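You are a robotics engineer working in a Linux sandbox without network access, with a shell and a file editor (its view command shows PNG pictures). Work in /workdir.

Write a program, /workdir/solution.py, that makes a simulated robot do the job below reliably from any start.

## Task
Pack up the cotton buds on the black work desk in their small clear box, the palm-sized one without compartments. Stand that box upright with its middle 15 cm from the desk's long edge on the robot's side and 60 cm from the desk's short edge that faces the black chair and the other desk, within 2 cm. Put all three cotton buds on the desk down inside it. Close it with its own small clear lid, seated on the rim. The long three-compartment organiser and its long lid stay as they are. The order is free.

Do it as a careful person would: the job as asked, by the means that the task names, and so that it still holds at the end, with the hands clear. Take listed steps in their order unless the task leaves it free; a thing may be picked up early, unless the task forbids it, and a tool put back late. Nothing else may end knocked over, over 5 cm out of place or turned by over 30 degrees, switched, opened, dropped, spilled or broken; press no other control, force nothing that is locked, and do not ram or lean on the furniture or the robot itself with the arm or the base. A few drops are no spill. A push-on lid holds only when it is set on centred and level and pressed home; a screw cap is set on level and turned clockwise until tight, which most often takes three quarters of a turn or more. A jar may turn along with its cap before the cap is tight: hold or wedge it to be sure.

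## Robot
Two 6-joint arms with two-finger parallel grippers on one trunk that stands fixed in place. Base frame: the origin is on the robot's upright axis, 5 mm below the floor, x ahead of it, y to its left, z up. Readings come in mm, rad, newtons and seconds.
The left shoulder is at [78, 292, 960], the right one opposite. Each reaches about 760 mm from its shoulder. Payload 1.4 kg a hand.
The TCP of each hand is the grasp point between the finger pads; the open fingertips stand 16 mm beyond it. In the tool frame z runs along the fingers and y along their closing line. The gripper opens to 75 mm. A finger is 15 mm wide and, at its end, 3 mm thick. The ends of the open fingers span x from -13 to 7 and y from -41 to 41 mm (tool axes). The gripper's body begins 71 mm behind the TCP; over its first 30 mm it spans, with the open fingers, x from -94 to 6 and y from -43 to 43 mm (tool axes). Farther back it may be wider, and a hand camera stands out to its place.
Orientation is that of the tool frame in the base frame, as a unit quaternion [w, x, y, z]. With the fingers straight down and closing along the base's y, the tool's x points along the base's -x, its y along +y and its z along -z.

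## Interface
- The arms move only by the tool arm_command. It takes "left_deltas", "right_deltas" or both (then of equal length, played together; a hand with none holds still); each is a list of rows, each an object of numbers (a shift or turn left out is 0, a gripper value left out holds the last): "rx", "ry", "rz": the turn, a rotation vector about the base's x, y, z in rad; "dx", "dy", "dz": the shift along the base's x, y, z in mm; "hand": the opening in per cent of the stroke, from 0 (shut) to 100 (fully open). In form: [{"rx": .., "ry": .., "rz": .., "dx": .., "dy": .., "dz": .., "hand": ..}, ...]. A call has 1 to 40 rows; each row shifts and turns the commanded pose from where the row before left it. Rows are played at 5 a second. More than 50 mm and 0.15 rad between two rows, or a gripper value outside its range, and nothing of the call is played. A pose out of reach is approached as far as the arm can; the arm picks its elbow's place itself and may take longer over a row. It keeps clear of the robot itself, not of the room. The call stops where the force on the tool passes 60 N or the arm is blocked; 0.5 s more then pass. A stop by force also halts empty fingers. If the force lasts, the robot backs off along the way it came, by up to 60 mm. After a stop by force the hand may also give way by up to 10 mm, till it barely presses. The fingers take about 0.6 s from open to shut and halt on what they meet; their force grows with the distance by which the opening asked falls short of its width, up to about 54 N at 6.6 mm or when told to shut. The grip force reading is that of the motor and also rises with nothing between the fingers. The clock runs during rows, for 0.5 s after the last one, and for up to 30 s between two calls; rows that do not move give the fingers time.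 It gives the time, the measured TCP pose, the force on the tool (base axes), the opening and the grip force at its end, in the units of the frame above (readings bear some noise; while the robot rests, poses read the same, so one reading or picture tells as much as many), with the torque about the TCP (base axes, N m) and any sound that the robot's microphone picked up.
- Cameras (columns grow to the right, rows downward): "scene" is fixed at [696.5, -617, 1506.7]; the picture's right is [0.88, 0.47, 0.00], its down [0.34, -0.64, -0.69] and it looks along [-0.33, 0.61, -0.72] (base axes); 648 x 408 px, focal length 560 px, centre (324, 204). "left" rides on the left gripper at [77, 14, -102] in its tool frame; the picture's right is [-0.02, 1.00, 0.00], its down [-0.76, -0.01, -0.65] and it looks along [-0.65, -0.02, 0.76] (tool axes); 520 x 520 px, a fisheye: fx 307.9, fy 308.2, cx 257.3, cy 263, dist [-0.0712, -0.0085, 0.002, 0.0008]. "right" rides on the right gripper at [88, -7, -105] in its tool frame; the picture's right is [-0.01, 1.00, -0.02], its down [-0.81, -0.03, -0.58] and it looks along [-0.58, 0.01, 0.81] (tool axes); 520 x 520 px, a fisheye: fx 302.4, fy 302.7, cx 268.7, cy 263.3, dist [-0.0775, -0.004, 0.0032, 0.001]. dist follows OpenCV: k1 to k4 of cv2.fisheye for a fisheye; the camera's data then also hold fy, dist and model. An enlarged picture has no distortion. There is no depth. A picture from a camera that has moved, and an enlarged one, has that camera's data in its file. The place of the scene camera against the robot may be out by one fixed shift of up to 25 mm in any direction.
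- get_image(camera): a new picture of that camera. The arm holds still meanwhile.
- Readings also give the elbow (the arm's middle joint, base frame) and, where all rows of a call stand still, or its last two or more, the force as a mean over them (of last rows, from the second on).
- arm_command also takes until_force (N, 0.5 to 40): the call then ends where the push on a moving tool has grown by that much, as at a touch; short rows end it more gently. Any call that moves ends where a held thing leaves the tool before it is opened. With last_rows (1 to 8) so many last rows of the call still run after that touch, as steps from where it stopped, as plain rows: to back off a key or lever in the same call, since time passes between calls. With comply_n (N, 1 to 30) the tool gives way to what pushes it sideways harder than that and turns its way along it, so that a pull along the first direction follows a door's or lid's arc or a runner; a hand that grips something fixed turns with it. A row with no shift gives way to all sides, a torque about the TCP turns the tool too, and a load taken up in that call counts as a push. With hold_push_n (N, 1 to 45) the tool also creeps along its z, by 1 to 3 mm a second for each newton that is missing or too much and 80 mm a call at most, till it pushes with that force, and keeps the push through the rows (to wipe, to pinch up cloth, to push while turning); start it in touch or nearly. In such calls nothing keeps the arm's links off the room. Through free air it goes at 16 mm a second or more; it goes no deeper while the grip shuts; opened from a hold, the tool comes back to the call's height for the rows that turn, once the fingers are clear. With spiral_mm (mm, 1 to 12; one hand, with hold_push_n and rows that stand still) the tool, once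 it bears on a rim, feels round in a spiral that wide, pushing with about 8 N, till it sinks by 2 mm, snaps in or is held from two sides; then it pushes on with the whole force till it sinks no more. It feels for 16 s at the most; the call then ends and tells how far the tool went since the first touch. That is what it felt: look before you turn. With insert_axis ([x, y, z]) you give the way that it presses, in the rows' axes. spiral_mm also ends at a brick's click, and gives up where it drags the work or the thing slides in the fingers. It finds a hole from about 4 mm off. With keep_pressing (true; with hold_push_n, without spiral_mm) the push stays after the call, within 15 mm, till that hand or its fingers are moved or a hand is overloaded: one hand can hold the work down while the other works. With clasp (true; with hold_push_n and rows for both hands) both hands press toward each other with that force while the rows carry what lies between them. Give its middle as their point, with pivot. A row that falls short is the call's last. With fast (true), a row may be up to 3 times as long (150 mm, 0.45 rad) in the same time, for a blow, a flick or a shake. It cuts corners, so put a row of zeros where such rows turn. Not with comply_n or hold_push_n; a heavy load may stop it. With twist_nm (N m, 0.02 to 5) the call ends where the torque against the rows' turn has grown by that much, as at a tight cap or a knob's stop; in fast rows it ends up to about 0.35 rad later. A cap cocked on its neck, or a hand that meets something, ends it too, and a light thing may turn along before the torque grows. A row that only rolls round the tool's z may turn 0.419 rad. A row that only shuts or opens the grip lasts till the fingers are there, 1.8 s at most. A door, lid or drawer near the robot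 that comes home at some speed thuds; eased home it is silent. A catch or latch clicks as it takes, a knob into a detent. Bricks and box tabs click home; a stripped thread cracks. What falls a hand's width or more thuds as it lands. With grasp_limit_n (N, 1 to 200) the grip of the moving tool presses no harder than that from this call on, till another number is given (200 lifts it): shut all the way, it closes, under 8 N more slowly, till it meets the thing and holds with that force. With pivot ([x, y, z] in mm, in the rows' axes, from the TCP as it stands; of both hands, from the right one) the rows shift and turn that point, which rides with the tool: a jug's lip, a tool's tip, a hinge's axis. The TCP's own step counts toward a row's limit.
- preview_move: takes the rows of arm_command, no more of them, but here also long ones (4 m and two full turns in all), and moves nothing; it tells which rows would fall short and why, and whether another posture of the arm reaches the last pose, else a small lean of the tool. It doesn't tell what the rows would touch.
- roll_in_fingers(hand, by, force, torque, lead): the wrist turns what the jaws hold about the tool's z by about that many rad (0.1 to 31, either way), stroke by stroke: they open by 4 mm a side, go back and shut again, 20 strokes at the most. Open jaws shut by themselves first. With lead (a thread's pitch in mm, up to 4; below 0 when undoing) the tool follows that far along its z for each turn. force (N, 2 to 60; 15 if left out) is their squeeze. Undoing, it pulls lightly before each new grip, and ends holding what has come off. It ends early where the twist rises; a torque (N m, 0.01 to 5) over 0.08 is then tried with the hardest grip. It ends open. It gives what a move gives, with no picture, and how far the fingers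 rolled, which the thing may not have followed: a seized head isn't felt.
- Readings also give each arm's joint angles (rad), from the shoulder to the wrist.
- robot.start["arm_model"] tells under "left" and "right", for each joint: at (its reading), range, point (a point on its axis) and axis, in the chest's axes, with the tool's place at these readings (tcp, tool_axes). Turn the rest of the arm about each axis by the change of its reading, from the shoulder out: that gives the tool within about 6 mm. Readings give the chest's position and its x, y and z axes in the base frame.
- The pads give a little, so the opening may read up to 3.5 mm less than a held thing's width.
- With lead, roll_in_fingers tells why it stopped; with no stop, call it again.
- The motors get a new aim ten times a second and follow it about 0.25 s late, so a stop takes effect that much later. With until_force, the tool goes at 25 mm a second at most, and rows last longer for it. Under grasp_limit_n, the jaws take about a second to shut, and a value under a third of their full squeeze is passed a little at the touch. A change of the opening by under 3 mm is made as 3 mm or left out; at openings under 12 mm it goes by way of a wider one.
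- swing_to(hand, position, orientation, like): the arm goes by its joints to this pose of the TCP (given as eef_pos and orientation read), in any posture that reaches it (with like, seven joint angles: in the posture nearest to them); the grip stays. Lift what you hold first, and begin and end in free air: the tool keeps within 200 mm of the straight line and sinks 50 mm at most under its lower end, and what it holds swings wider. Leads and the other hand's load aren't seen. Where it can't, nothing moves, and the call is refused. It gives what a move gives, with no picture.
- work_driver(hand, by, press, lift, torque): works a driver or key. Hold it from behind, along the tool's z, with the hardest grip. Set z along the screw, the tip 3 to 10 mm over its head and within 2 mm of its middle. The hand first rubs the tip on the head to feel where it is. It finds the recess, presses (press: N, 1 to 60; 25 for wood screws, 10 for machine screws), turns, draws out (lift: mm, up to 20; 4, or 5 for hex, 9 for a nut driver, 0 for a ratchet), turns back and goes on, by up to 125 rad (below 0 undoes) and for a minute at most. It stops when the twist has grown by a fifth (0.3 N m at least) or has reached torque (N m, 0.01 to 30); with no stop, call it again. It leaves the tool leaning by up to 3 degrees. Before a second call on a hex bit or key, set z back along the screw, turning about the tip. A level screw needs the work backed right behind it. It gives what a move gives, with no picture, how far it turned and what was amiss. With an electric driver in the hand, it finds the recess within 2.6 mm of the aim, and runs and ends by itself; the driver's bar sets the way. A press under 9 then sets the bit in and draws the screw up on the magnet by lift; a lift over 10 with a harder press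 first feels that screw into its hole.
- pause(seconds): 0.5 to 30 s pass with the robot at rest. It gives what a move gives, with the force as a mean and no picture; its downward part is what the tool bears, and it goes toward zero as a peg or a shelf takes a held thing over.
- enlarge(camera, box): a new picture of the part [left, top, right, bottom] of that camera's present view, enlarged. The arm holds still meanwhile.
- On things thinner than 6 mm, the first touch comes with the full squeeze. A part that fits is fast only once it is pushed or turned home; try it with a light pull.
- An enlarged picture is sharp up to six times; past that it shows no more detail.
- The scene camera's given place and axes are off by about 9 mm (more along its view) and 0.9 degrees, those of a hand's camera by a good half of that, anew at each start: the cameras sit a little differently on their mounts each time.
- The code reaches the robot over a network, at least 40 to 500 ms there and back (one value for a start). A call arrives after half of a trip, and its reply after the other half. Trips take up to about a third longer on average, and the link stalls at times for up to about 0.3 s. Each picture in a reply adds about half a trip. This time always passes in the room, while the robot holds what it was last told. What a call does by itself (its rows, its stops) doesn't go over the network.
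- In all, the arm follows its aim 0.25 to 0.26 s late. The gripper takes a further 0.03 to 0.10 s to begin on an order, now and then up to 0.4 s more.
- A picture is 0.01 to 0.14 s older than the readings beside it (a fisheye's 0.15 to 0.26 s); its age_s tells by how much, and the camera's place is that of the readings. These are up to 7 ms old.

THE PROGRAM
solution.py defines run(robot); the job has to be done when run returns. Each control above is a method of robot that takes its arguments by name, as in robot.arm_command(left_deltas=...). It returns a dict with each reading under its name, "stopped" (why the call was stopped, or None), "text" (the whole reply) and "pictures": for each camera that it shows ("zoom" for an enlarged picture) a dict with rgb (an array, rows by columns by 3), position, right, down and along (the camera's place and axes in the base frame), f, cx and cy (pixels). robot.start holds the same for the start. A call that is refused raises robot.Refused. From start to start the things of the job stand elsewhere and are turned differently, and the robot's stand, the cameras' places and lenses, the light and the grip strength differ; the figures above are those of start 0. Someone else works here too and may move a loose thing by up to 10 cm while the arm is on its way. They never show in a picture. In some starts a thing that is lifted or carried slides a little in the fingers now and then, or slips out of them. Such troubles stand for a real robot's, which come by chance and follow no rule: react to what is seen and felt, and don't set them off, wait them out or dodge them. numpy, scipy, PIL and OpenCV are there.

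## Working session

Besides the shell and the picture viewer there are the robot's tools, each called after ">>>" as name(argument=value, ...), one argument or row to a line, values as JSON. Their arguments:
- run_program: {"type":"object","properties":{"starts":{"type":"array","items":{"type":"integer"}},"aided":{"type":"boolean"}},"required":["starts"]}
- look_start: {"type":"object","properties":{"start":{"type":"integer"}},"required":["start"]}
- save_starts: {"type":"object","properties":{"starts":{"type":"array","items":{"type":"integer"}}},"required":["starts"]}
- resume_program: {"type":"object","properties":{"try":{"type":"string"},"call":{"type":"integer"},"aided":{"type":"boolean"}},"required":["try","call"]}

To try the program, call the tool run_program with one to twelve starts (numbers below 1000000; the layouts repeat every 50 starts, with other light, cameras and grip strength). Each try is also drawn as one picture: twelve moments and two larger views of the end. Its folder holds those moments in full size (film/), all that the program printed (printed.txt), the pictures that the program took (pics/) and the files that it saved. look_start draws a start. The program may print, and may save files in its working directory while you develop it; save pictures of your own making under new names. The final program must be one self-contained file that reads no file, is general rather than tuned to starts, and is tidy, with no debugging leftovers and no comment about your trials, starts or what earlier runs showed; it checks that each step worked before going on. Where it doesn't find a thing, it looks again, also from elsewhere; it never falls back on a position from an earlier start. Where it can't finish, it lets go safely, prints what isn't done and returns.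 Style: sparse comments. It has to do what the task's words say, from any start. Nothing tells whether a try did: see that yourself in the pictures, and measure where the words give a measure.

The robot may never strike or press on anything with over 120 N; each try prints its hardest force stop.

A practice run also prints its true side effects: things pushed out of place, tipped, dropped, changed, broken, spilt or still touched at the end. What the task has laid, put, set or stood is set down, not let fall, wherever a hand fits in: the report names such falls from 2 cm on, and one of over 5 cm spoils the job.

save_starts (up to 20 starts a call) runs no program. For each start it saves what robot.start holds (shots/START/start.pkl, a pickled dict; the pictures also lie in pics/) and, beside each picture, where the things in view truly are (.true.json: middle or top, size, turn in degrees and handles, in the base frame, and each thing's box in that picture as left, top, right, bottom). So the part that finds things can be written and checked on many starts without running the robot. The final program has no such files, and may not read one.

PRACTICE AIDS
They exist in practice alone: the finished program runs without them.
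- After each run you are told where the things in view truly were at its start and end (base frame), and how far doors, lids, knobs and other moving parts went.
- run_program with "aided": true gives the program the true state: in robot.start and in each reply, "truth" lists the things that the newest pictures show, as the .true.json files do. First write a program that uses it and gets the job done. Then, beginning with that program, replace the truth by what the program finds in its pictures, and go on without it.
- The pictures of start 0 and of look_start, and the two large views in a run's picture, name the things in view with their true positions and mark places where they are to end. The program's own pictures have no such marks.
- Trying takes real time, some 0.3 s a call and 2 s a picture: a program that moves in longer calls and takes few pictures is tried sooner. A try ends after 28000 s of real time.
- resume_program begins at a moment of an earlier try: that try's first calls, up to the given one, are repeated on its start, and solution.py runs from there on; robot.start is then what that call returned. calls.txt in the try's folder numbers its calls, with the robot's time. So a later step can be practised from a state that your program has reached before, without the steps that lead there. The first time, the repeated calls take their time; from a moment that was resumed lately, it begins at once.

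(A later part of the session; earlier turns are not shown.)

```bash
cd /workdir && cat dev/arm.py
```

```text
from vis import *  #dev


JOINTS = [0, 1, 3, 4, 5, 6]
DOWN = np.diag([-1., 1., -1.])
STROKE = 75.
TIP = np.array([6., 0., 16.])
CLEAR_RAY = np.array([-0.26, 0., 0.966])


class Setback(Exception):
    """A step went wrong; the job may go on after a fresh look."""


class GiveUp(Exception):
    """The job cannot go on."""


class Belief:
    """Kalman filter over the robot's calibration errors and the places of things."""

    def __init__(self):
        self.x, self.cov, self.slots = np.zeros(0), np.zeros((0, 0)), {}

    def __getitem__(self, name):
        return self.x[self.slots[name]]

    def __contains__(self, name):
        return name in self.slots

    def set(self, name, mean, sigma):
        if name not in self.slots:
            n = len(sigma)
            self.slots[name] = np.arange(n) + len(self.x)
            self.x, self.cov = np.pad(self.x, (0, n)), np.pad(self.cov, (0, n))
        self.fade(name, 0., sigma)
        self.x[self.slots[name]] = mean

    def fade(self, name, keep, sigma):
        k = self.slots[name]
        self.x[k] *= keep
        self.cov[k] *= keep
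        self.cov[:, k] *= keep
        self.cov[k, k] += (1 - keep ** 2) * np.square(sigma)

    def update(self, names, residual, gate=np.inf):
        """Takes in residual() = 0, given in standard deviations, unless it is over gate of them off."""
        k = np.concatenate([self.slots[n] for n in names])
        prior = self.x.copy()
        for _ in range(3):
            r = residual()
            H = np.zeros((len(r), len(prior)))
            for i in k:
                self.x[i] += 1e-5
                H[:, i] = (residual() - r) / 1e-5
                self.x[i] -= 1e-5
            surprise = -r - H @ (prior - self.x)
            weight = inv(H @ self.cov @ H.T + np.eye(len(r)))
            gain = self.cov @ H.T @ weight
            self.x = prior + gain @ surprise
        self.misfit = np.sqrt(surprise @ weight @ surprise)
        if self.misfit > gate:
            self.x = prior
            return False
        rest = np.eye(len(prior)) - gain @ H
        self.cov = rest @ self.cov @ rest.T + gain @ gain.T
        return True


class Chain:
    """Kinematics of one arm, in the frame of its readings."""

    def __init__(self, model, chest):
        self.model, self.chest = model, frame(p=chest)
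        self.at = np.array(model['at'])[JOINTS]
        self.low, self.high = np.array(model['range'])[JOINTS].T
        self.side = -np.sign(model['axis'][0][2])
        _, points, tool = self.joints(np.array([0, 0, 1, 1, 1, 0]) * np.pi / 2)
        self.base, self.shoulder = points[0, :2], points[1] - np.r_[points[0, :2], 0]
        self.upper, fore = points[2, 2] - points[1, 2], points[3] - points[2]
        self.fore, self.crook = np.linalg.norm(fore), np.arctan2(fore[2], fore[0])
        self.drop = points[3, 2] - points[4, 2]
        self.wrist = apply(inv(tool), np.r_[points[3, :2], points[4, 2]])
        self.low[2] = self.crook + 0.15

    def joints(self, q):
        T, axes, points = self.chest, [], []
        for j, turn in zip(JOINTS, q - self.at):
            axis, point = unit(np.array(self.model['axis'][j])), np.array(self.model['point'][j])
            axes.append(T[:3, :3] @ axis)
            points.append(apply(T, point))
            R = rot(axis * turn)
            T = T @ frame(R, point - R @ point)
        return np.array(axes), np.array(points), T @ frame(np.array(self.model['tool_axes']).T, self.model['tcp'])

    def forward(self, q):
        return self.joints(q)[2]

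    def solve(self, T):
        """Joint angles for a tool pose, and how far (mm) the arm could still stretch there."""
        w = apply(T, self.wrist)
        bearing = np.arctan2(*(w[:2] - self.base)[::-1])
        R = rot(UP * -bearing) @ T[:3, :3]
        pitch, swing = np.arctan2(R[0, 2], R[2, 2]) % (2 * np.pi), np.arcsin(np.clip(R[1, 2], -1, 1))
        rolled = (rot((0, pitch - np.pi, 0)) @ rot((swing, 0, 0)) @ DOWN).T @ R
        r = np.linalg.norm(w[:2] - self.base) - self.shoulder[0] - self.drop * np.sin(pitch)
        z = w[2] - self.shoulder[2] - self.drop * np.cos(pitch)
        a, b = self.upper, self.fore
        bend = np.arccos(np.clip((r * r + z * z - a * a - b * b) / (2 * a * b), -1, 1))
        lean = np.arctan2(r, z) - np.arctan2(b * np.sin(bend), a + b * np.cos(bend))
        q = np.array([-self.side * bearing, lean, bend + self.crook, pitch - lean - bend - self.crook,
                      np.pi / 2 + self.side * swing, -self.side * yaw_of(rolled)])
        return q, a + b - np.hypot(r, z)

    def reaches(self, T, spare=8., margin=0.08):
        q, slack = self.solve(T)
        return slack >= spare and np.all((q > self.low + margin) & (q < self.high - margin))

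    def error_modes(self, q):
        """Tool shifts and turns due to joint offsets, sag under weight and a misplaced base."""
        axes, points, tool = self.joints(q)
        tcp, eye = tool[:3, 3], np.eye(3)
        by_joint = np.c_[np.cross(axes, tcp - points), axes].T
        loads = [(1.2, points[1:3].mean(axis=0)), (1.0, points[2:4].mean(axis=0)),
                 (1.4, apply(tool, (-40, 0, -130)))]
        torque = [sum(kg * np.cross(c - points[j], -0.01 * UP) @ axes[j] for kg, c in loads[j - 1:]) for j in (1, 2, 3)]
        tilt = np.c_[np.cross(eye[:2], tcp - points[0]), eye[:2]].T
        return np.hstack([by_joint, by_joint[:, 1:4] * torque, np.eye(6)[:, :3], tilt])


class Camera:
    """A camera whose true pose, eye(), depends on the belief's states."""

    def __init__(self, robot, belief, name):
        self.robot, self.belief, self.name = robot, belief, name
        self.lens = robot.start['pictures'][name]

    def look(self, points=None, margin=0., eye=None):
        """The whole picture, or an enlarged one of the points (None if they are out of sight)."""
        eye = self.eye() if eye is None else eye
        if points is None:
            return View(self.robot.get_image(camera=self.name)['pictures'][self.name], eye)
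        whole = View(self.lens, eye)
        uv, pad = whole.project(points), margin / whole.pixel_mm(np.mean(points, axis=0))
        box = np.clip([uv.min(axis=0) - pad, uv.max(axis=0) + pad], 0, whole.grey.shape[::-1]).astype(int)
        if np.min(box[1] - box[0]) < 12:
            return None
        view = View(self.robot.enlarge(camera=self.name, box=box.ravel().tolist())['pictures']['zoom'], eye)
        VIEWS.append((len(LOG) - 1, view))  #dbg
        return view


class Scene(Camera):
    def __init__(self, robot, belief):
        super().__init__(robot, belief, 'scene')
        self.given, self.states = camera_frame(self.lens), ['scene']
        belief.set('scene', 0., [15, 15, 20, .015, .015, .015])

    def eye(self):
        return self.given @ twist(self.belief['scene'])


def shifted(T, shift, turn=(0, 0, 0)):
    return frame(rot(turn) @ T[:3, :3], T[:3, 3] + shift)


def difference(A, B):
    return np.r_[A[:3, 3] - B[:3, 3], rotvec(A[:3, :3] @ B[:3, :3].T)]


def straight(start, end, step=25.):
    d = difference(end, start)
    n = int(max(np.linalg.norm(d[:3]) / step, np.linalg.norm(d[3:]) / 0.12)) + 1
    return [shifted(start, d[:3] * k / n, d[3:] * k / n) for k in range(1, n + 1)]


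def command(robot, rows, **options):
    """Plays the rows of one arm or of both."""
    reply = robot.arm_command(**{arm.name + '_deltas': rows[arm] for arm in rows}, **options)
    trouble = reply['stopped'] or 'out of reach' in reply['text'] and 'a pose was out of reach'
    for arm in rows:
        arm.note(reply)
        if trouble:
            arm.aim = arm.reading
    if trouble:
        raise Setback(trouble)


class Arm(Camera):
    """One arm with its camera. Poses are true ones unless they are called readings or aims."""

    MODE_SIGMA = [.015, .04, .03, .04, .03, .04, .003, .005, .02, 8, 8, 8, .01, .01]
    LOCAL_SIGMA = [1.5, 1.5, 1., .004, .004, .004]
    MOUNT_SIGMA = [4, 4, 10, .008, .008, .008]
    STIFFNESS = np.array([80, 80, 80, 20, 15, 15]) * 1e3
    LEAD = np.array([.03, 0, 0, 0, .04, .04])

    def __init__(self, robot, belief, name):
        super().__init__(robot, belief, name)
        self.chain = Chain(robot.start['arm_model'][name], robot.start['chest position'])
        self.side = self.chain.side
        self.states = [name + ' ' + s for s in ('modes', 'local', 'mount')]
        for state, sigma in zip(self.states, (self.MODE_SIGMA, self.LOCAL_SIGMA, self.MOUNT_SIGMA)):
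            belief.set(state, 0., sigma)
        self.note(robot.start)
        self.aim, self.seen_at, self.parked = self.reading, self.q, False
        self.mount = inv(self.reading) @ camera_frame(self.lens)
        for x, y in ((380, 300), (380, 0), (480, 200)):
            modes = self.chain.error_modes(self.chain.solve(frame(DOWN, (x, self.side * y, 800)))[0])
            belief.update(self.states[:1], lambda: modes[:3] @ belief[self.states[0]] / (8, 8, 4))

    def note(self, reply):
        w, x, y, z = reply[self.name + '_orientation']
        self.reading = frame(Rotation.from_quat([x, y, z, w]).as_matrix(), reply[self.name + '_eef_pos'])
        self.q = self.chain.solve(self.reading)[0]
        self.modes = self.chain.error_modes(self.q)
        self.width = reply[self.name + '_grip_width']
        self.force = np.array(reply[self.name + '_contact_force'])

    def corrected(self, reading, modes):
        e = modes @ self.belief[self.states[0]] + self.belief[self.states[1]]
        return shifted(reading, e[:3], e[3:])

    def as_read(self, T):
        reading = T
        for _ in range(3):
            modes = self.chain.error_modes(self.chain.solve(reading)[0])
            reading = T @ inv(self.corrected(reading, modes)) @ reading
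        return reading

    @property
    def pose(self):
        return self.corrected(self.reading, self.modes)

    @property
    def eye_mount(self):
        return self.mount @ twist(self.belief[self.states[2]])

    def eye(self):
        return self.pose @ self.eye_mount

    def look(self, *args, **kwargs):
        # What the error model leaves over holds only near the posture in which it was seen.
        moved = np.linalg.norm((self.q - self.seen_at) / (1, 1, 1, 1, 1, 2))
        self.belief.fade(self.states[1], np.exp(-moved / 1.5), self.LOCAL_SIGMA)
        self.seen_at = self.q
        return super().look(*args, **kwargs)

    def reaches(self, T, spare=12.):
        return self.chain.reaches(self.as_read(T), spare)

    def distance(self, P):
        return np.linalg.norm(P[:2] - self.chain.base)

    def bearing(self, P):
        return np.arctan2(*(P[:2] - self.chain.base)[::-1])

    def facing(self, T):
        """The same thing's pose with its x leading away from this arm."""
        return T @ flat(0, 0, 0, np.pi * (T[:2, 0] @ (T[:2, 3] - self.chain.base) < 0))

    def near_side(self, T):
        """1 if the y of the thing at T leads toward this arm, else -1."""
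        return np.sign(T[:2, 1] @ (self.chain.base - T[:2, 3]))

    def leaning(self, P, tilt, roll):
        return rot(UP * self.bearing(P)) @ rot((0, -tilt, 0)) @ rot(UP * roll) @ DOWN

    def vantage(self, P, distance, roll):
        """Pose from which the camera sees P from about that far, as steeply as the reach allows."""
        for tilt, scale in product(np.arange(0, 0.95, 0.1), (1, 0.85, 1.2)):
            R = self.leaning(P, tilt, roll)
            T = frame(R, P - R @ (scale * distance * CLEAR_RAY + self.mount[:3, 3]))
            if apply(T, [(6, -41, 16), (6, 41, 16)])[:, 2].min() > P[2] + 35 and self.reaches(T):
                return T
        return None

    def rows(self, aims):
        self.parked = False
        for T in aims:
            step = difference(T, self.aim)
            self.aim = shifted(self.aim, step[:3], step[3:])
            yield dict(zip(('dx', 'dy', 'dz', 'rx', 'ry', 'rz'), step.tolist()))

    def play(self, aims, opening=None, **options):
        for i in range(0, len(aims), 40):
            rows = list(self.rows(aims[i:i + 40]))
            if opening is not None:
                rows[0]['hand'] = float(100 * opening / STROKE)
            command(self.robot, {self: rows}, **options)

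    def grip(self, opening, force=200):
        self.play([self.aim] * 4, opening, grasp_limit_n=force)

    def shift(self, by, step=10.):
        way = straight(self.aim, self.eased(shifted(self.aim, by)), step)
        self.play(way + way[-1:])

    def lift(self, height):
        """Rises after a way down. The first step only takes up the joints' friction, which would draw the hand in."""
        slack = 6 * np.r_[unit(self.aim[:2, 3] - self.chain.base), 0] + 15 * UP
        start = self.eased(shifted(self.aim, slack + UP * max(0, self.reading[2, 3] - self.aim[2, 3])))
        way = straight(self.aim, start, 12) + straight(start, self.eased(shifted(start, height * UP)), 10)
        r0 = self.reading  #dbg
        self.play(way + way[-1:])
        dbg('   lift', height, rot(-UP * self.bearing(r0[:3, 3])) @ (self.reading - r0)[:3, 3], np.degrees(rot(-UP * self.bearing(r0[:3, 3])) @ difference(self.reading, r0)[3:]))

    def strained(self, force, steps=8):
        """Aims that bend the soft joints till the fingertips, where they stand, push with that much more force."""
        axes, points, _ = self.chain.joints(self.q)
        bend = np.sum(axes * np.cross(apply(self.reading, TIP) - points, force), axis=1) / self.STIFFNESS
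        q = self.chain.solve(self.aim)[0]
        return [self.chain.forward(q + bend * (k + 1) / steps) for k in range(steps)]

    def eased(self, aim):
        """The aim, drawn in as far as the arm needs."""
        inward = np.r_[unit(self.chain.base - aim[:2, 3]), 0]
        options = (shifted(aim, inward * d) for d in range(0, 120, 3))
        return next((T for T in options if self.chain.reaches(shifted(T, 10 * UP), 2, 0.02)), aim)

    def curved(self, start, end, step=35.):
        """Way by the joints, at heights that run evenly from start to end."""
        a, b = self.chain.solve(start)[0], self.chain.solve(end)[0]
        n = int(max(np.linalg.norm(end[:3, 3] - start[:3, 3]) / step, np.abs(b - a).max() / 0.13)) + 1
        while True:
            way = [self.chain.forward(a + (b - a) * k / n) for k in range(1, n)] + [end.copy()]
            for k, T in enumerate(way, 1):
                T[2, 3] = start[2, 3] + (end[2, 3] - start[2, 3]) * k / n
            steps = np.array([difference(B, A) for A, B in zip([start] + way, way)])
            if np.all(np.linalg.norm(steps.reshape(-1, 2, 3), axis=2) < (1.2 * step, 0.14)):
                return way
            if n > 200:
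                raise Setback('no way was found')
            n += 1 + n // 5

    def go(self, T, level=0., opening=None, within=None, step=35.):
        """Goes to T, travelling no lower than level. Every joint arrives from the same side each time,
        so that friction and play repeat; with within (mm), the arrival is repeated till it is that close."""
        goal = self.as_read(T)
        level += goal[2, 3] - T[2, 3]
        above = self.eased(shifted(goal, UP * max(20, level - goal[2, 3])))
        lead = self.chain.forward(self.chain.solve(above)[0] + self.LEAD)
        for _ in range(6 if within else 1):
            risen = self.eased(shifted(self.aim, UP * max(0, level - self.aim[2, 3])))
            way = straight(self.aim, risen, step) + self.curved(risen, lead, step) + [lead]
            way += straight(lead, above, 8) + [above] + straight(above, shifted(goal, UP * 8), step)
            self.play(way + straight(way[-1], goal, 3) + [goal], opening)
            self.aim = self.reading
            error = np.linalg.norm(difference(goal, self.reading) * (1, 1, .3, 20, 20, 40))
            dbg('go', difference(goal, self.reading)[:3], error)
            if not within or error < within:
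                return
        if error > within + 3:
            raise Setback('the hand did not get to its place')

    def park(self):
        if not self.parked:
            self.go(frame(rot((0, -0.15, 0)) @ DOWN, (280, self.side * 450, 990)), 890, STROKE)
            self.parked = True

    def calibrate(self):
        """Finds where the camera sits on its bracket, from the fingertips that it sees."""
        seen = 0
        for opening, sides in ((STROKE, (-1, 1)), (0, (0,))):
            self.grip(opening)
            for side in sides:
                tip = TIP + (0, side * (self.width / 2 + 1), 0)
                view = self.look([tip - 8 * UP], 22, self.eye_mount)
                pixel = find_tip(view, tip)

                def residual():
                    view.T = self.eye_mount
                    return (view.project(tip) - pixel) * view.pixel_mm(tip) / 0.25
                seen += pixel is not None and self.belief.update(self.states[2:], residual, 4.5)
                dbg('tip', self.belief.misfit, self.belief[self.states[2]])
        return seen == 3
```

```bash
cd /workdir && cat dev/world.py && cat dev/x.py dev/rec.py dev/e15.py dev/e16.py dev/e17.py build.sh
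```

```text
from arm import *  #dev


WORK_ZONE = np.array([(240., -480.), (800., 520.)])
LOOKOUTS = [(450, -250), (450, 0), (450, 250), (620, -150), (620, 100), (600, 330)]
ROLLS = (0., 1.4, -1.4)
GOAL = (150., 600., 0.)
FLOOR, SEATED = 4., 15.


class World:
    """What is known about the desk and the things on it, and how to look for them."""

    def __init__(self, robot):
        self.belief = Belief()
        self.belief.set('desk', 750., [15])
        self.belief.set('corner', (330, -550, 0), (100, 200, 0.1))
        self.arms = self.left, self.right = [Arm(robot, self.belief, name) for name in ('left', 'right')]
        self.scene = Scene(robot, self.belief)
        self.buds, self.packed = [], []
        self.lid_lifted, self.lid_rest = False, np.eye(4)

    @property
    def desk(self):
        return self.belief['desk'][0]

    def place(self, name):
        x, y, yaw = self.belief[name]
        return flat(x, y, self.desk, yaw) @ (self.lid_rest if name == 'lid' else np.eye(4))

    def assume(self, shell, T, doubt=30.):
        self.belief.set(shell.name, (*T[:2, 3], yaw_of(T)), (doubt, doubt, doubt / 60))

    def nearest(self, P):
        return min(self.arms, key=lambda arm: arm.distance(P))

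    def move(self, arm, T, opening=None, within=None):
        """Moves an empty hand clear over all things, with the other arm out of the way."""
        (self.left if arm is self.right else self.right).park()
        far = np.linalg.norm(T[:2, 3] - arm.pose[:2, 3]) > 200
        arm.go(T, self.desk + (130 if far else 65), opening, within)

    def peer(self, P, distance, roll=0., arm=None):
        """Brings a hand camera over P and returns its arm, or None if that is out of reach."""
        arm = arm or self.nearest(P)
        T = arm.vantage(np.array([P[0], P[1], self.desk]), distance, roll)
        if T is None:
            return None
        self.move(arm, T, STROKE)
        return arm

    def lookouts(self, near=None):
        """Yields one camera after another, each set to see a part of the desk."""
        for roll in ROLLS[:2] if near is not None else ():
            if arm := self.peer(near, 320, roll):
                yield arm
        for arm in self.arms:
            arm.park()
        yield self.scene
        for roll, P in product(ROLLS, np.array(LOOKOUTS)):
            if arm := self.peer(P, 330, roll):
                yield arm

    def chart(self, camera, z, step):
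        view = camera.look()
        radius = 1000 if camera is self.scene else 330
        return Map(view, z, *np.clip([view.eye[:2] - radius, view.eye[:2] + radius], *WORK_ZONE), step)

    def take_in(self, camera, shell, view, T, info, score):
        """Corrects the belief with the pose T that was fitted in the view, unless the two disagree."""
        floor = np.diag(np.square([.25, .25, .4, .005, .005, .003])) * max(1, 1 + 30 * (0.7 - score)) ** 2
        root = np.linalg.cholesky(inv(inv(info + 1e-6 * np.eye(6)) + floor)).T
        back = inv(T) @ view.T
        return self.belief.update(camera.states + [shell.name, 'desk'],
                                  lambda: root @ untwist(back @ inv(camera.eye()) @ self.place(shell.name)), 5)

    def sight(self, camera, shell, reach=15., view=None, unknown=False):
        """Looks for the shell within reach (mm) of its believed place and corrects the belief."""
        T = self.place(shell.name)
        view = view or camera.look(apply(T, shell.points), reach + 6)
        if view is None:
            return False
        heights = (0, SEATED + 1) if shell is LID and self.lid_lifted else (0,)
        fits = [recognise(view, shell, flat(*T[:2, 3], self.desk + h, yaw_of(T)), reach) for h in heights]
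        S, info, score = max(fits, key=lambda fit: fit[2])
        rest = inv(flat(*S[:2, 3], self.desk, yaw_of(S))) @ S
        raised = len(heights) > 1 and rest[2, 3] > 6
        dbg('see', camera.name, shell.name, score, (S - T)[:2, 3], untwist(rest)[2:5] * (1, 57, 57))
        if score < 0.45:
            return False
        if (unknown or len(heights) > 1) and not raised:
            box = S if shell is BOX else recognise(view, BOX, S, 10)[0]
            if shows_rim(view, box) != (shell is BOX):
                return False
        if shell is LID:
            self.lid_rest = rest if raised else np.eye(4)
        if raised or S[:2, 0] @ T[:2, 0] < 0 or not self.take_in(camera, shell, view, S, info, score):
            dbg('   moved', self.belief.misfit)
            self.assume(shell, S)
            if not raised and not self.take_in(camera, shell, view, S, info, score):
                self.assume(shell, T)
                return False
        dbg('   misfit', self.belief.misfit, 'err', err(self, shell))
        return True

    def inspect(self, shell, distance, reach, arm=None, unknown=False):
        """Tries to sight the shell from several sides; returns the arm that saw it, or None."""
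        P = self.place(shell.name)[:3, 3]
        arms = (self.peer(P, distance, roll, arm) for roll in ROLLS)
        return next((a for a in arms if a and self.sight(a, shell, reach, unknown=unknown)), None)

    def find(self, shell):
        """Searches the desk for the shell till a hand's camera confirms it."""
        near = self.place(shell.name)[:3, 3] if shell.name in self.belief else None
        refuted = []
        for camera in self.lookouts(near):
            for score, T in match_shell(self.chart(camera, self.desk, 2.5), shell, 4):
                dbg('cand', camera.name, shell.name, score, T[:2, 3], np.degrees(yaw_of(T)))
                if score > 0.5 and sum(np.linalg.norm(T[:2, 3] - P) < 35 for P in refuted) < 2:
                    self.assume(shell, T, 50)
                    if self.inspect(shell, 280, 55, unknown=True):
                        return
                    refuted.append(T[:2, 3])
        raise GiveUp(f'the {shell.name} was not found')

    def locate(self, shell, arm=None):
        """Takes a close look at the shell, after a search if it is gone. Returns the arm that looks at it."""
        if seer := self.inspect(shell, 190, 22, arm):
            return seer
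        self.find(shell)
        if seer := self.inspect(shell, 190, 22) or self.inspect(shell, 280, 22):
            return seer
        raise Setback(f'the {shell.name} was lost from sight')

    def study(self, arm, shell):
        """Sees the shell from several sides, which also calibrates the arm."""
        views = zip((0., 1.2, -1.2, 0.), (260, 200, 200, 170), (50, 30, 30, 15))
        return sum(bool(self.peer(self.place(shell.name)[:3, 3], distance, roll, arm)) and self.sight(arm, shell, reach)
                   for roll, distance, reach in views) >= 2

    def sight_edge(self, arm, view, axis, P, reach):
        """Takes in the desk's long (axis 0) or short (1) edge, if it shows within reach of where it is expected."""
        m = Map(view, self.desk, P[:2] - 120 - reach, P[:2] + 120 + reach, 2.)
        local = apply(inv(self.place('corner')), m.P)
        allowed = abs(local[..., axis]) < reach
        if axis:
            allowed &= abs(local[..., 0] - 120) < 110
        points = find_edge(m, axis, allowed)
        if points is None:
            dbg('no edge', axis)
            return False
        rays = (points - view.eye) @ view.T[:3, :3]

        def residual():
            eye = inv(self.place('corner')) @ arm.eye()
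            d = rays @ eye[:3, :3].T
            return (eye[axis, 3] - d[:, axis] * eye[2, 3] / d[:, 2]) / 2
        ok = self.belief.update(arm.states + ['corner', 'desk'], residual, 5)
        dbg('edge', axis, ok, self.belief.misfit, 'goal err', err(self, None))
        return ok

    def measure_desk(self):
        """Finds the desk's corner on the chair's side, then its edges abreast of the goal."""
        arm = self.right
        for y, roll in product((-470, -580, -360), ROLLS):
            P = np.array([380., y])
            if self.peer(P, 330, roll, arm):
                view = arm.look()
                if self.sight_edge(arm, view, 0, P, 130) and self.sight_edge(arm, view, 1, P, 200):
                    break
        else:
            raise GiveUp("the desk's corner was not found")
        for axis, spot in ((1, (GOAL[0], 0, 0)), (0, (0, GOAL[1] - 100, 0))):
            P = apply(self.place('corner'), spot)
            if not any(self.peer(P, 220, roll, arm) and self.sight_edge(arm, arm.look(), axis, P, 50) for roll in ROLLS):
                raise GiveUp("the desk's edges could not be measured")

    @property
    def goal(self):
        return apply(self.place('corner'), GOAL)

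    def sight_bud(self, camera, T, reach):
        """Pose of the loose bud within reach (mm) of T, or None."""
        T = flat(*T[:2, 3], self.desk + 2, yaw_of(T))
        view = camera.look(apply(T, BUD_ENDS), reach + 22)
        if view is None:
            return None
        m = Map(view, T[2, 3], T[:2, 3] - 60 - reach, T[:2, 3] + 60 + reach, 1.5)
        guesses = sorted((S for _, S in match_buds(m, 3)), key=lambda S: np.linalg.norm(S - T))
        for S in guesses + [T]:
            fit_bud.dbg = ''
            S, score = fit_bud(view, S)
            dbg('bud', camera.name, score, fit_bud.dbg, buderr(apply(S, BUD_ENDS)))
            if score > 0.3 and BOX.gap(self.place('box'), [S[:3, 3]]) > 0:
                return S
        return None

    def find_buds(self, count, near=None):
        """Searches till that many buds are known to lie outside the box."""
        def is_new(T):
            return all(np.linalg.norm((T - B)[:2, 3]) > (30 if abs(T[:2, 0] @ B[:2, 0]) > 0.95 else 12) for B in self.buds)
        for camera in self.lookouts(near):
            if camera is self.scene:
                self.sight(camera, BOX, 55)
            for score, T in match_buds(self.chart(camera, self.desk + 2, 1.5)):
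                if score > 0.25 and is_new(T) and BOX.gap(self.place('box'), [T[:3, 3]]) > 0:
                    dbg('budcand', score, T[:2, 3])
                    T = self.sight_bud(camera, T, 8)
                    if T is not None and is_new(T):
                        self.buds.append(T)
                    if len(self.buds) >= count:
                        return

    def count_packed(self, arm=None):
        """Looks into the box and notes the buds that lie down in it. Returns those that stick out."""
        arm = self.locate(BOX, arm)
        box = self.place('box')
        buds = buds_within(arm.look(apply(box, BOX.points), 4), shifted(box, (FLOOR + 2) * UP))
        inside = [np.all(abs(apply(inv(box) @ T, BUD_ENDS)[:, :2]) < BOX.size[:2] / 2 - 0.5) for T in buds]
        self.packed = [T for T, ok in zip(buds, inside) if ok]
        dbg('PACKED', inside, [untwist(inv(box) @ T)[[0, 1, 5]] for T in buds]); show('cotton bud', 'cotton bud box')
        return [T for T, ok in zip(buds, inside) if not ok]

    def lie_of_lid(self):
        """How far the lid's highest corner stands above its seat, and the sides toward which it slopes down."""
        seen = []
        for roll in ROLLS:
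            arm = self.peer(self.place('lid')[:3, 3], 190, roll)
            if arm and self.sight(arm, LID, 6) and self.lid_rest[2, 3]:
                lid = self.place('lid')
                seen.append((apply(lid, LID.footprint)[:, 2].max() - self.desk - SEATED, *lid[:3, 2]))
                if seen[0][0] < 1.8:
                    break
        if not seen:
            raise Setback('the lid was lost from sight')
        gap, *normal = np.median(seen, axis=0)
        dbg('LIE', np.array(seen)[:, 0], np.array(normal) * 57)
        sides = [rot(UP * (yaw_of(lid) + k * np.pi / 2))[:, 0] for k in (1, 3, 0, 2)]
        return gap, [side for side in sides if side @ normal > 0.03]
NAMES = {'box': 'cotton bud box', 'lid': 'cotton bud box lid', 'closed box': 'cotton bud box lid'}
def tpose(name, k=0):
    t = truth(name)[k]
    return flat(*t['centre'][:2], t['foot_top_z'][0], np.radians(t['yaw']))
def show(*names):
    for n in names or ('cotton bud box', 'cotton bud box lid'):
        for t in truth(n): dbg('TRUE', n[7:], t['centre'], t['yaw'], t['tilt'], t['foot_top_z'])
def true_goal():
    t = truth('work desk')[0]; a = np.radians(t['yaw']); u = np.array([np.cos(a), np.sin(a)]); v = np.array([-u[1], u[0]])
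    return np.array(t['top'][:2]) + u * (t['size'][0] / 2 - 600) - v * (t['size'][1] / 2 - 150)
def err(w, shell):
    if not truth('work desk'): return ''
    if shell is None: return w.goal[:2] - true_goal()
    if not truth(NAMES[shell.name]): return ''
    T = tpose(NAMES[shell.name]); P = w.place(shell.name)
    return np.r_[(P - T)[:3, 3], np.degrees(wrap(yaw_of(P) - yaw_of(T), np.pi))]
def buderr(ends):
    if ends is None or not truth('cotton bud'): return ''
    return min((ends.mean(axis=0)[:2] - t['centre'][:2] for t in truth('cotton bud')), key=np.linalg.norm)
def verdict(job):
    if not truth('work desk'): return
    job.scene.look(); B, Ld = truth('cotton bud box')[0], truth('cotton bud box lid')[0]; T = tpose('cotton bud box')
    n = sum(BOX.gap(T, [t['centre']]) == 0 for t in truth('cotton bud'))
    print('VERDICT goal', (T[:2, 3] - true_goal()).round(), 'buds', n, 'lid', np.subtract(Ld['centre'], B['centre']), Ld['tilt'], 'setbacks', sum('SETBACK' in l for l in _OUT), 'sets', sum('] ON' in l for l in _OUT), 'presses', sum('PRESS' in l for l in _OUT))
def rel(job, tag):
    if not truth('work desk'): return
    uv = View(job.scene.lens, job.scene.eye()).project(job.place('lid')[:3, 3])
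    job.scene.robot.enlarge(camera='scene', box=np.clip(np.r_[uv - 45, uv + 45], 0, (648, 408) * 2).astype(int).tolist())
    B, Ld = truth('cotton bud box')[0], truth('cotton bud box lid')[0]
    dbg('REL', tag, 'box', B['centre'][:2], B['yaw'], 'lid', np.subtract(Ld['centre'], B['centre']), wrap(Ld['yaw'] - B['yaw'], 180), 'tilt', Ld['tilt'], np.subtract(Ld['foot_top_z'], B['foot_top_z'][0]), 'belief', (job.place('lid')[:2, 3] - Ld['centre'][:2]).round())


import pickle as _pickle, os as _os
LOG = []
_OUT = []
VIEWS = []
def dbg(*a):
    np.set_printoptions(precision=2, suppress=True, linewidth=200)
    _OUT.append('[%d] ' % (len(LOG) - 1) + ' '.join(str(round(float(v), 2)) if isinstance(v, (float, np.floating)) else str(v) for v in a))
class EndOfLog(BaseException): pass
class Rec:
    def __init__(s, robot, old=()):
        s.r = robot; s.old = old; s.start = old[0][2] if old else robot.start
        s.Refused = robot.Refused if robot else RuntimeError; LOG.append(('start', {}, s.start))
    def __getattr__(s, n):
        def f(**k):
            if len(LOG) < len(s.old):
                m, _, out = s.old[len(LOG)]
                if m != n: dbg('REPLAY DIFFERS', n, m); raise EndOfLog
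            elif s.r is None: raise EndOfLog
            else: out = getattr(s.r, n)(**k)
            LOG.append((n, k, out))
            if out.get('stopped'): dbg('STOP', out['stopped'])
            if 'out of reach' in out['text']: dbg('REACH', [l for l in out['text'].split('\n') if 'out of reach' in l][0][:260])
            return out
        return f
def truth(name):
    for n, k, r in LOG[::-1]:
        t = [t for t in r.get('truth', []) if t['name'] == name]
        if t: return t
    return []
def offline(name):
    del LOG[:], _OUT[:], VIEWS[:]
    try: _run(Rec(None, _pickle.load(open('/workdir/runs/%s/log.pkl' % name, 'rb'))))
    except EndOfLog: pass
    return _OUT
def run(robot):
    old = ()
    if robot.start['t'] > 0.5:
        name, call = open('/workdir/resume.txt').read().split()
        old = _pickle.load(open('/workdir/runs/%s/log.pkl' % name, 'rb'))[:int(call) + 1]
    try: _run(Rec(robot, old))
    finally:
        _pickle.dump(LOG, open('log.pkl', 'wb')); _pickle.dump({i: v.T for i, v in VIEWS}, open('views.pkl', 'wb')); open('dbg.txt', 'w').write('\n'.join(_OUT) + '\n')
def _run(robot):
    job = Job(robot)
    try:
        job.persist(job.survey, 3)
        job.find_buds(3)
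        job.persist(lambda: job.pitch_for(job.left, job.place('box')) or job.bring_box(job.left), 4)
        job.persist(job.close_box, 12)
    except GiveUp as reason:
        print('Not done:', reason)
    job.put_back()
    for arm in job.arms:
        arm.park()
    verdict(job)
class Done(BaseException): pass
def press_lid(self, arm):
    lid = arm.facing(self.place('lid'))
    T = flat(*lid[:2, 3], self.desk, yaw_of(lid))
    self.move(arm, over(T, 38, self.pitch_for(arm, T) or 0.5), 30, within=2)
    arm.shift(-18 * UP, 4)
    B = rot(-UP * arm.bearing(T[:3, 3])); r0 = arm.reading
    J = lambda: np.array(LOG[-1][2][arm.name + '_joint angles'])[JOINTS]
    q0 = J(); a0 = arm.chain.solve(arm.aim)[0]
    print('start', B @ arm.force, arm.chain.solve(arm.reading)[1], (B @ arm.reading[:3, 2]))
    for k in range(4):
        w = arm.strained(-10 * UP); arm.play(w + w[-1:] * 3)
        print(B @ (apply(arm.reading, TIP) - apply(r0, TIP)), 'F', B @ arm.force, 'cmd', 100 * (arm.chain.solve(arm.aim)[0] - a0), 'act', 100 * (J() - q0))
        rel(self, 'P'); print(_OUT[-1])
    raise Done
Job.press_lid = press_lid
_run0 = _run
def _run(robot):
    try: _run0(robot)
    except Done: pass
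class Done(BaseException): pass
_n0 = Job.nudge_lid
def nudge_lid(self, side):
    if len(LOG) < 106: return _n0(self, side)
    lid = self.place('lid')
    span = LID.size[:2] @ abs(side @ lid[:3, :2]) / 2 + 15
    pusher, stop = self.arms if side[1] > 0 else self.arms[::-1]
    hands = (stop, -side, 7, 0.6), (pusher, side, 14, 0.08)
    pusher.park()
    for arm, out, height, lean in hands:
        P = np.r_[lid[:2, 3], self.desk + height] + span * out
        across = arm.facing(flat(*P, np.arctan2(out[0], -out[1])))
        turns = [rot(lean * np.cross(UP, out)) @ over(across, 0, pitch)[:3, :3] for pitch in np.arange(0.1, 0.65, 0.1)]
        poses = [frame(R, P - R @ TIP) for R in turns]
        arm.go(next(filter(arm.reaches, poses), poses[-1]), self.desk + 75, 0, within=2.5)
    B = inv(flat(*lid[:2, 3], self.desk, np.arctan2(-side[1], -side[0])))
    def rep(tag):
        rel(self, tag); print(_OUT[-1][10:].split('belief')[0], *[apply(B @ a.pose, TIP).round() for a in (pusher, stop)], *[(B[:3, :3] @ a.force).round() for a in (pusher, stop)])
    pusher.shift(-30 * side, 3)
    rep('0')
    for k in range(5):
        ways = {pusher: pusher.strained(-3 * side), stop: stop.strained(3 * side)}
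        command(pusher.robot, {a: list(a.rows(w + w[-1:] * 2)) for a, w in ways.items()})
        rep(str(3 * k + 3))
    raise Done
Job.nudge_lid = nudge_lid
_run0 = _run
def _run(robot):
    try: _run0(robot)
    except Done: pass
#!/bin/bash
# usage: build.sh part... ; development build with the call recorder
cd /workdir/dev; cat geo.py vis.py arm.py world.py "$@" | grep -v '#dev$' | sed 's/^def run(robot)/def _run(robot)/' > ../solution.py; cat rec.py >> ../solution.py; python3 -m py_compile ../solution.py
```

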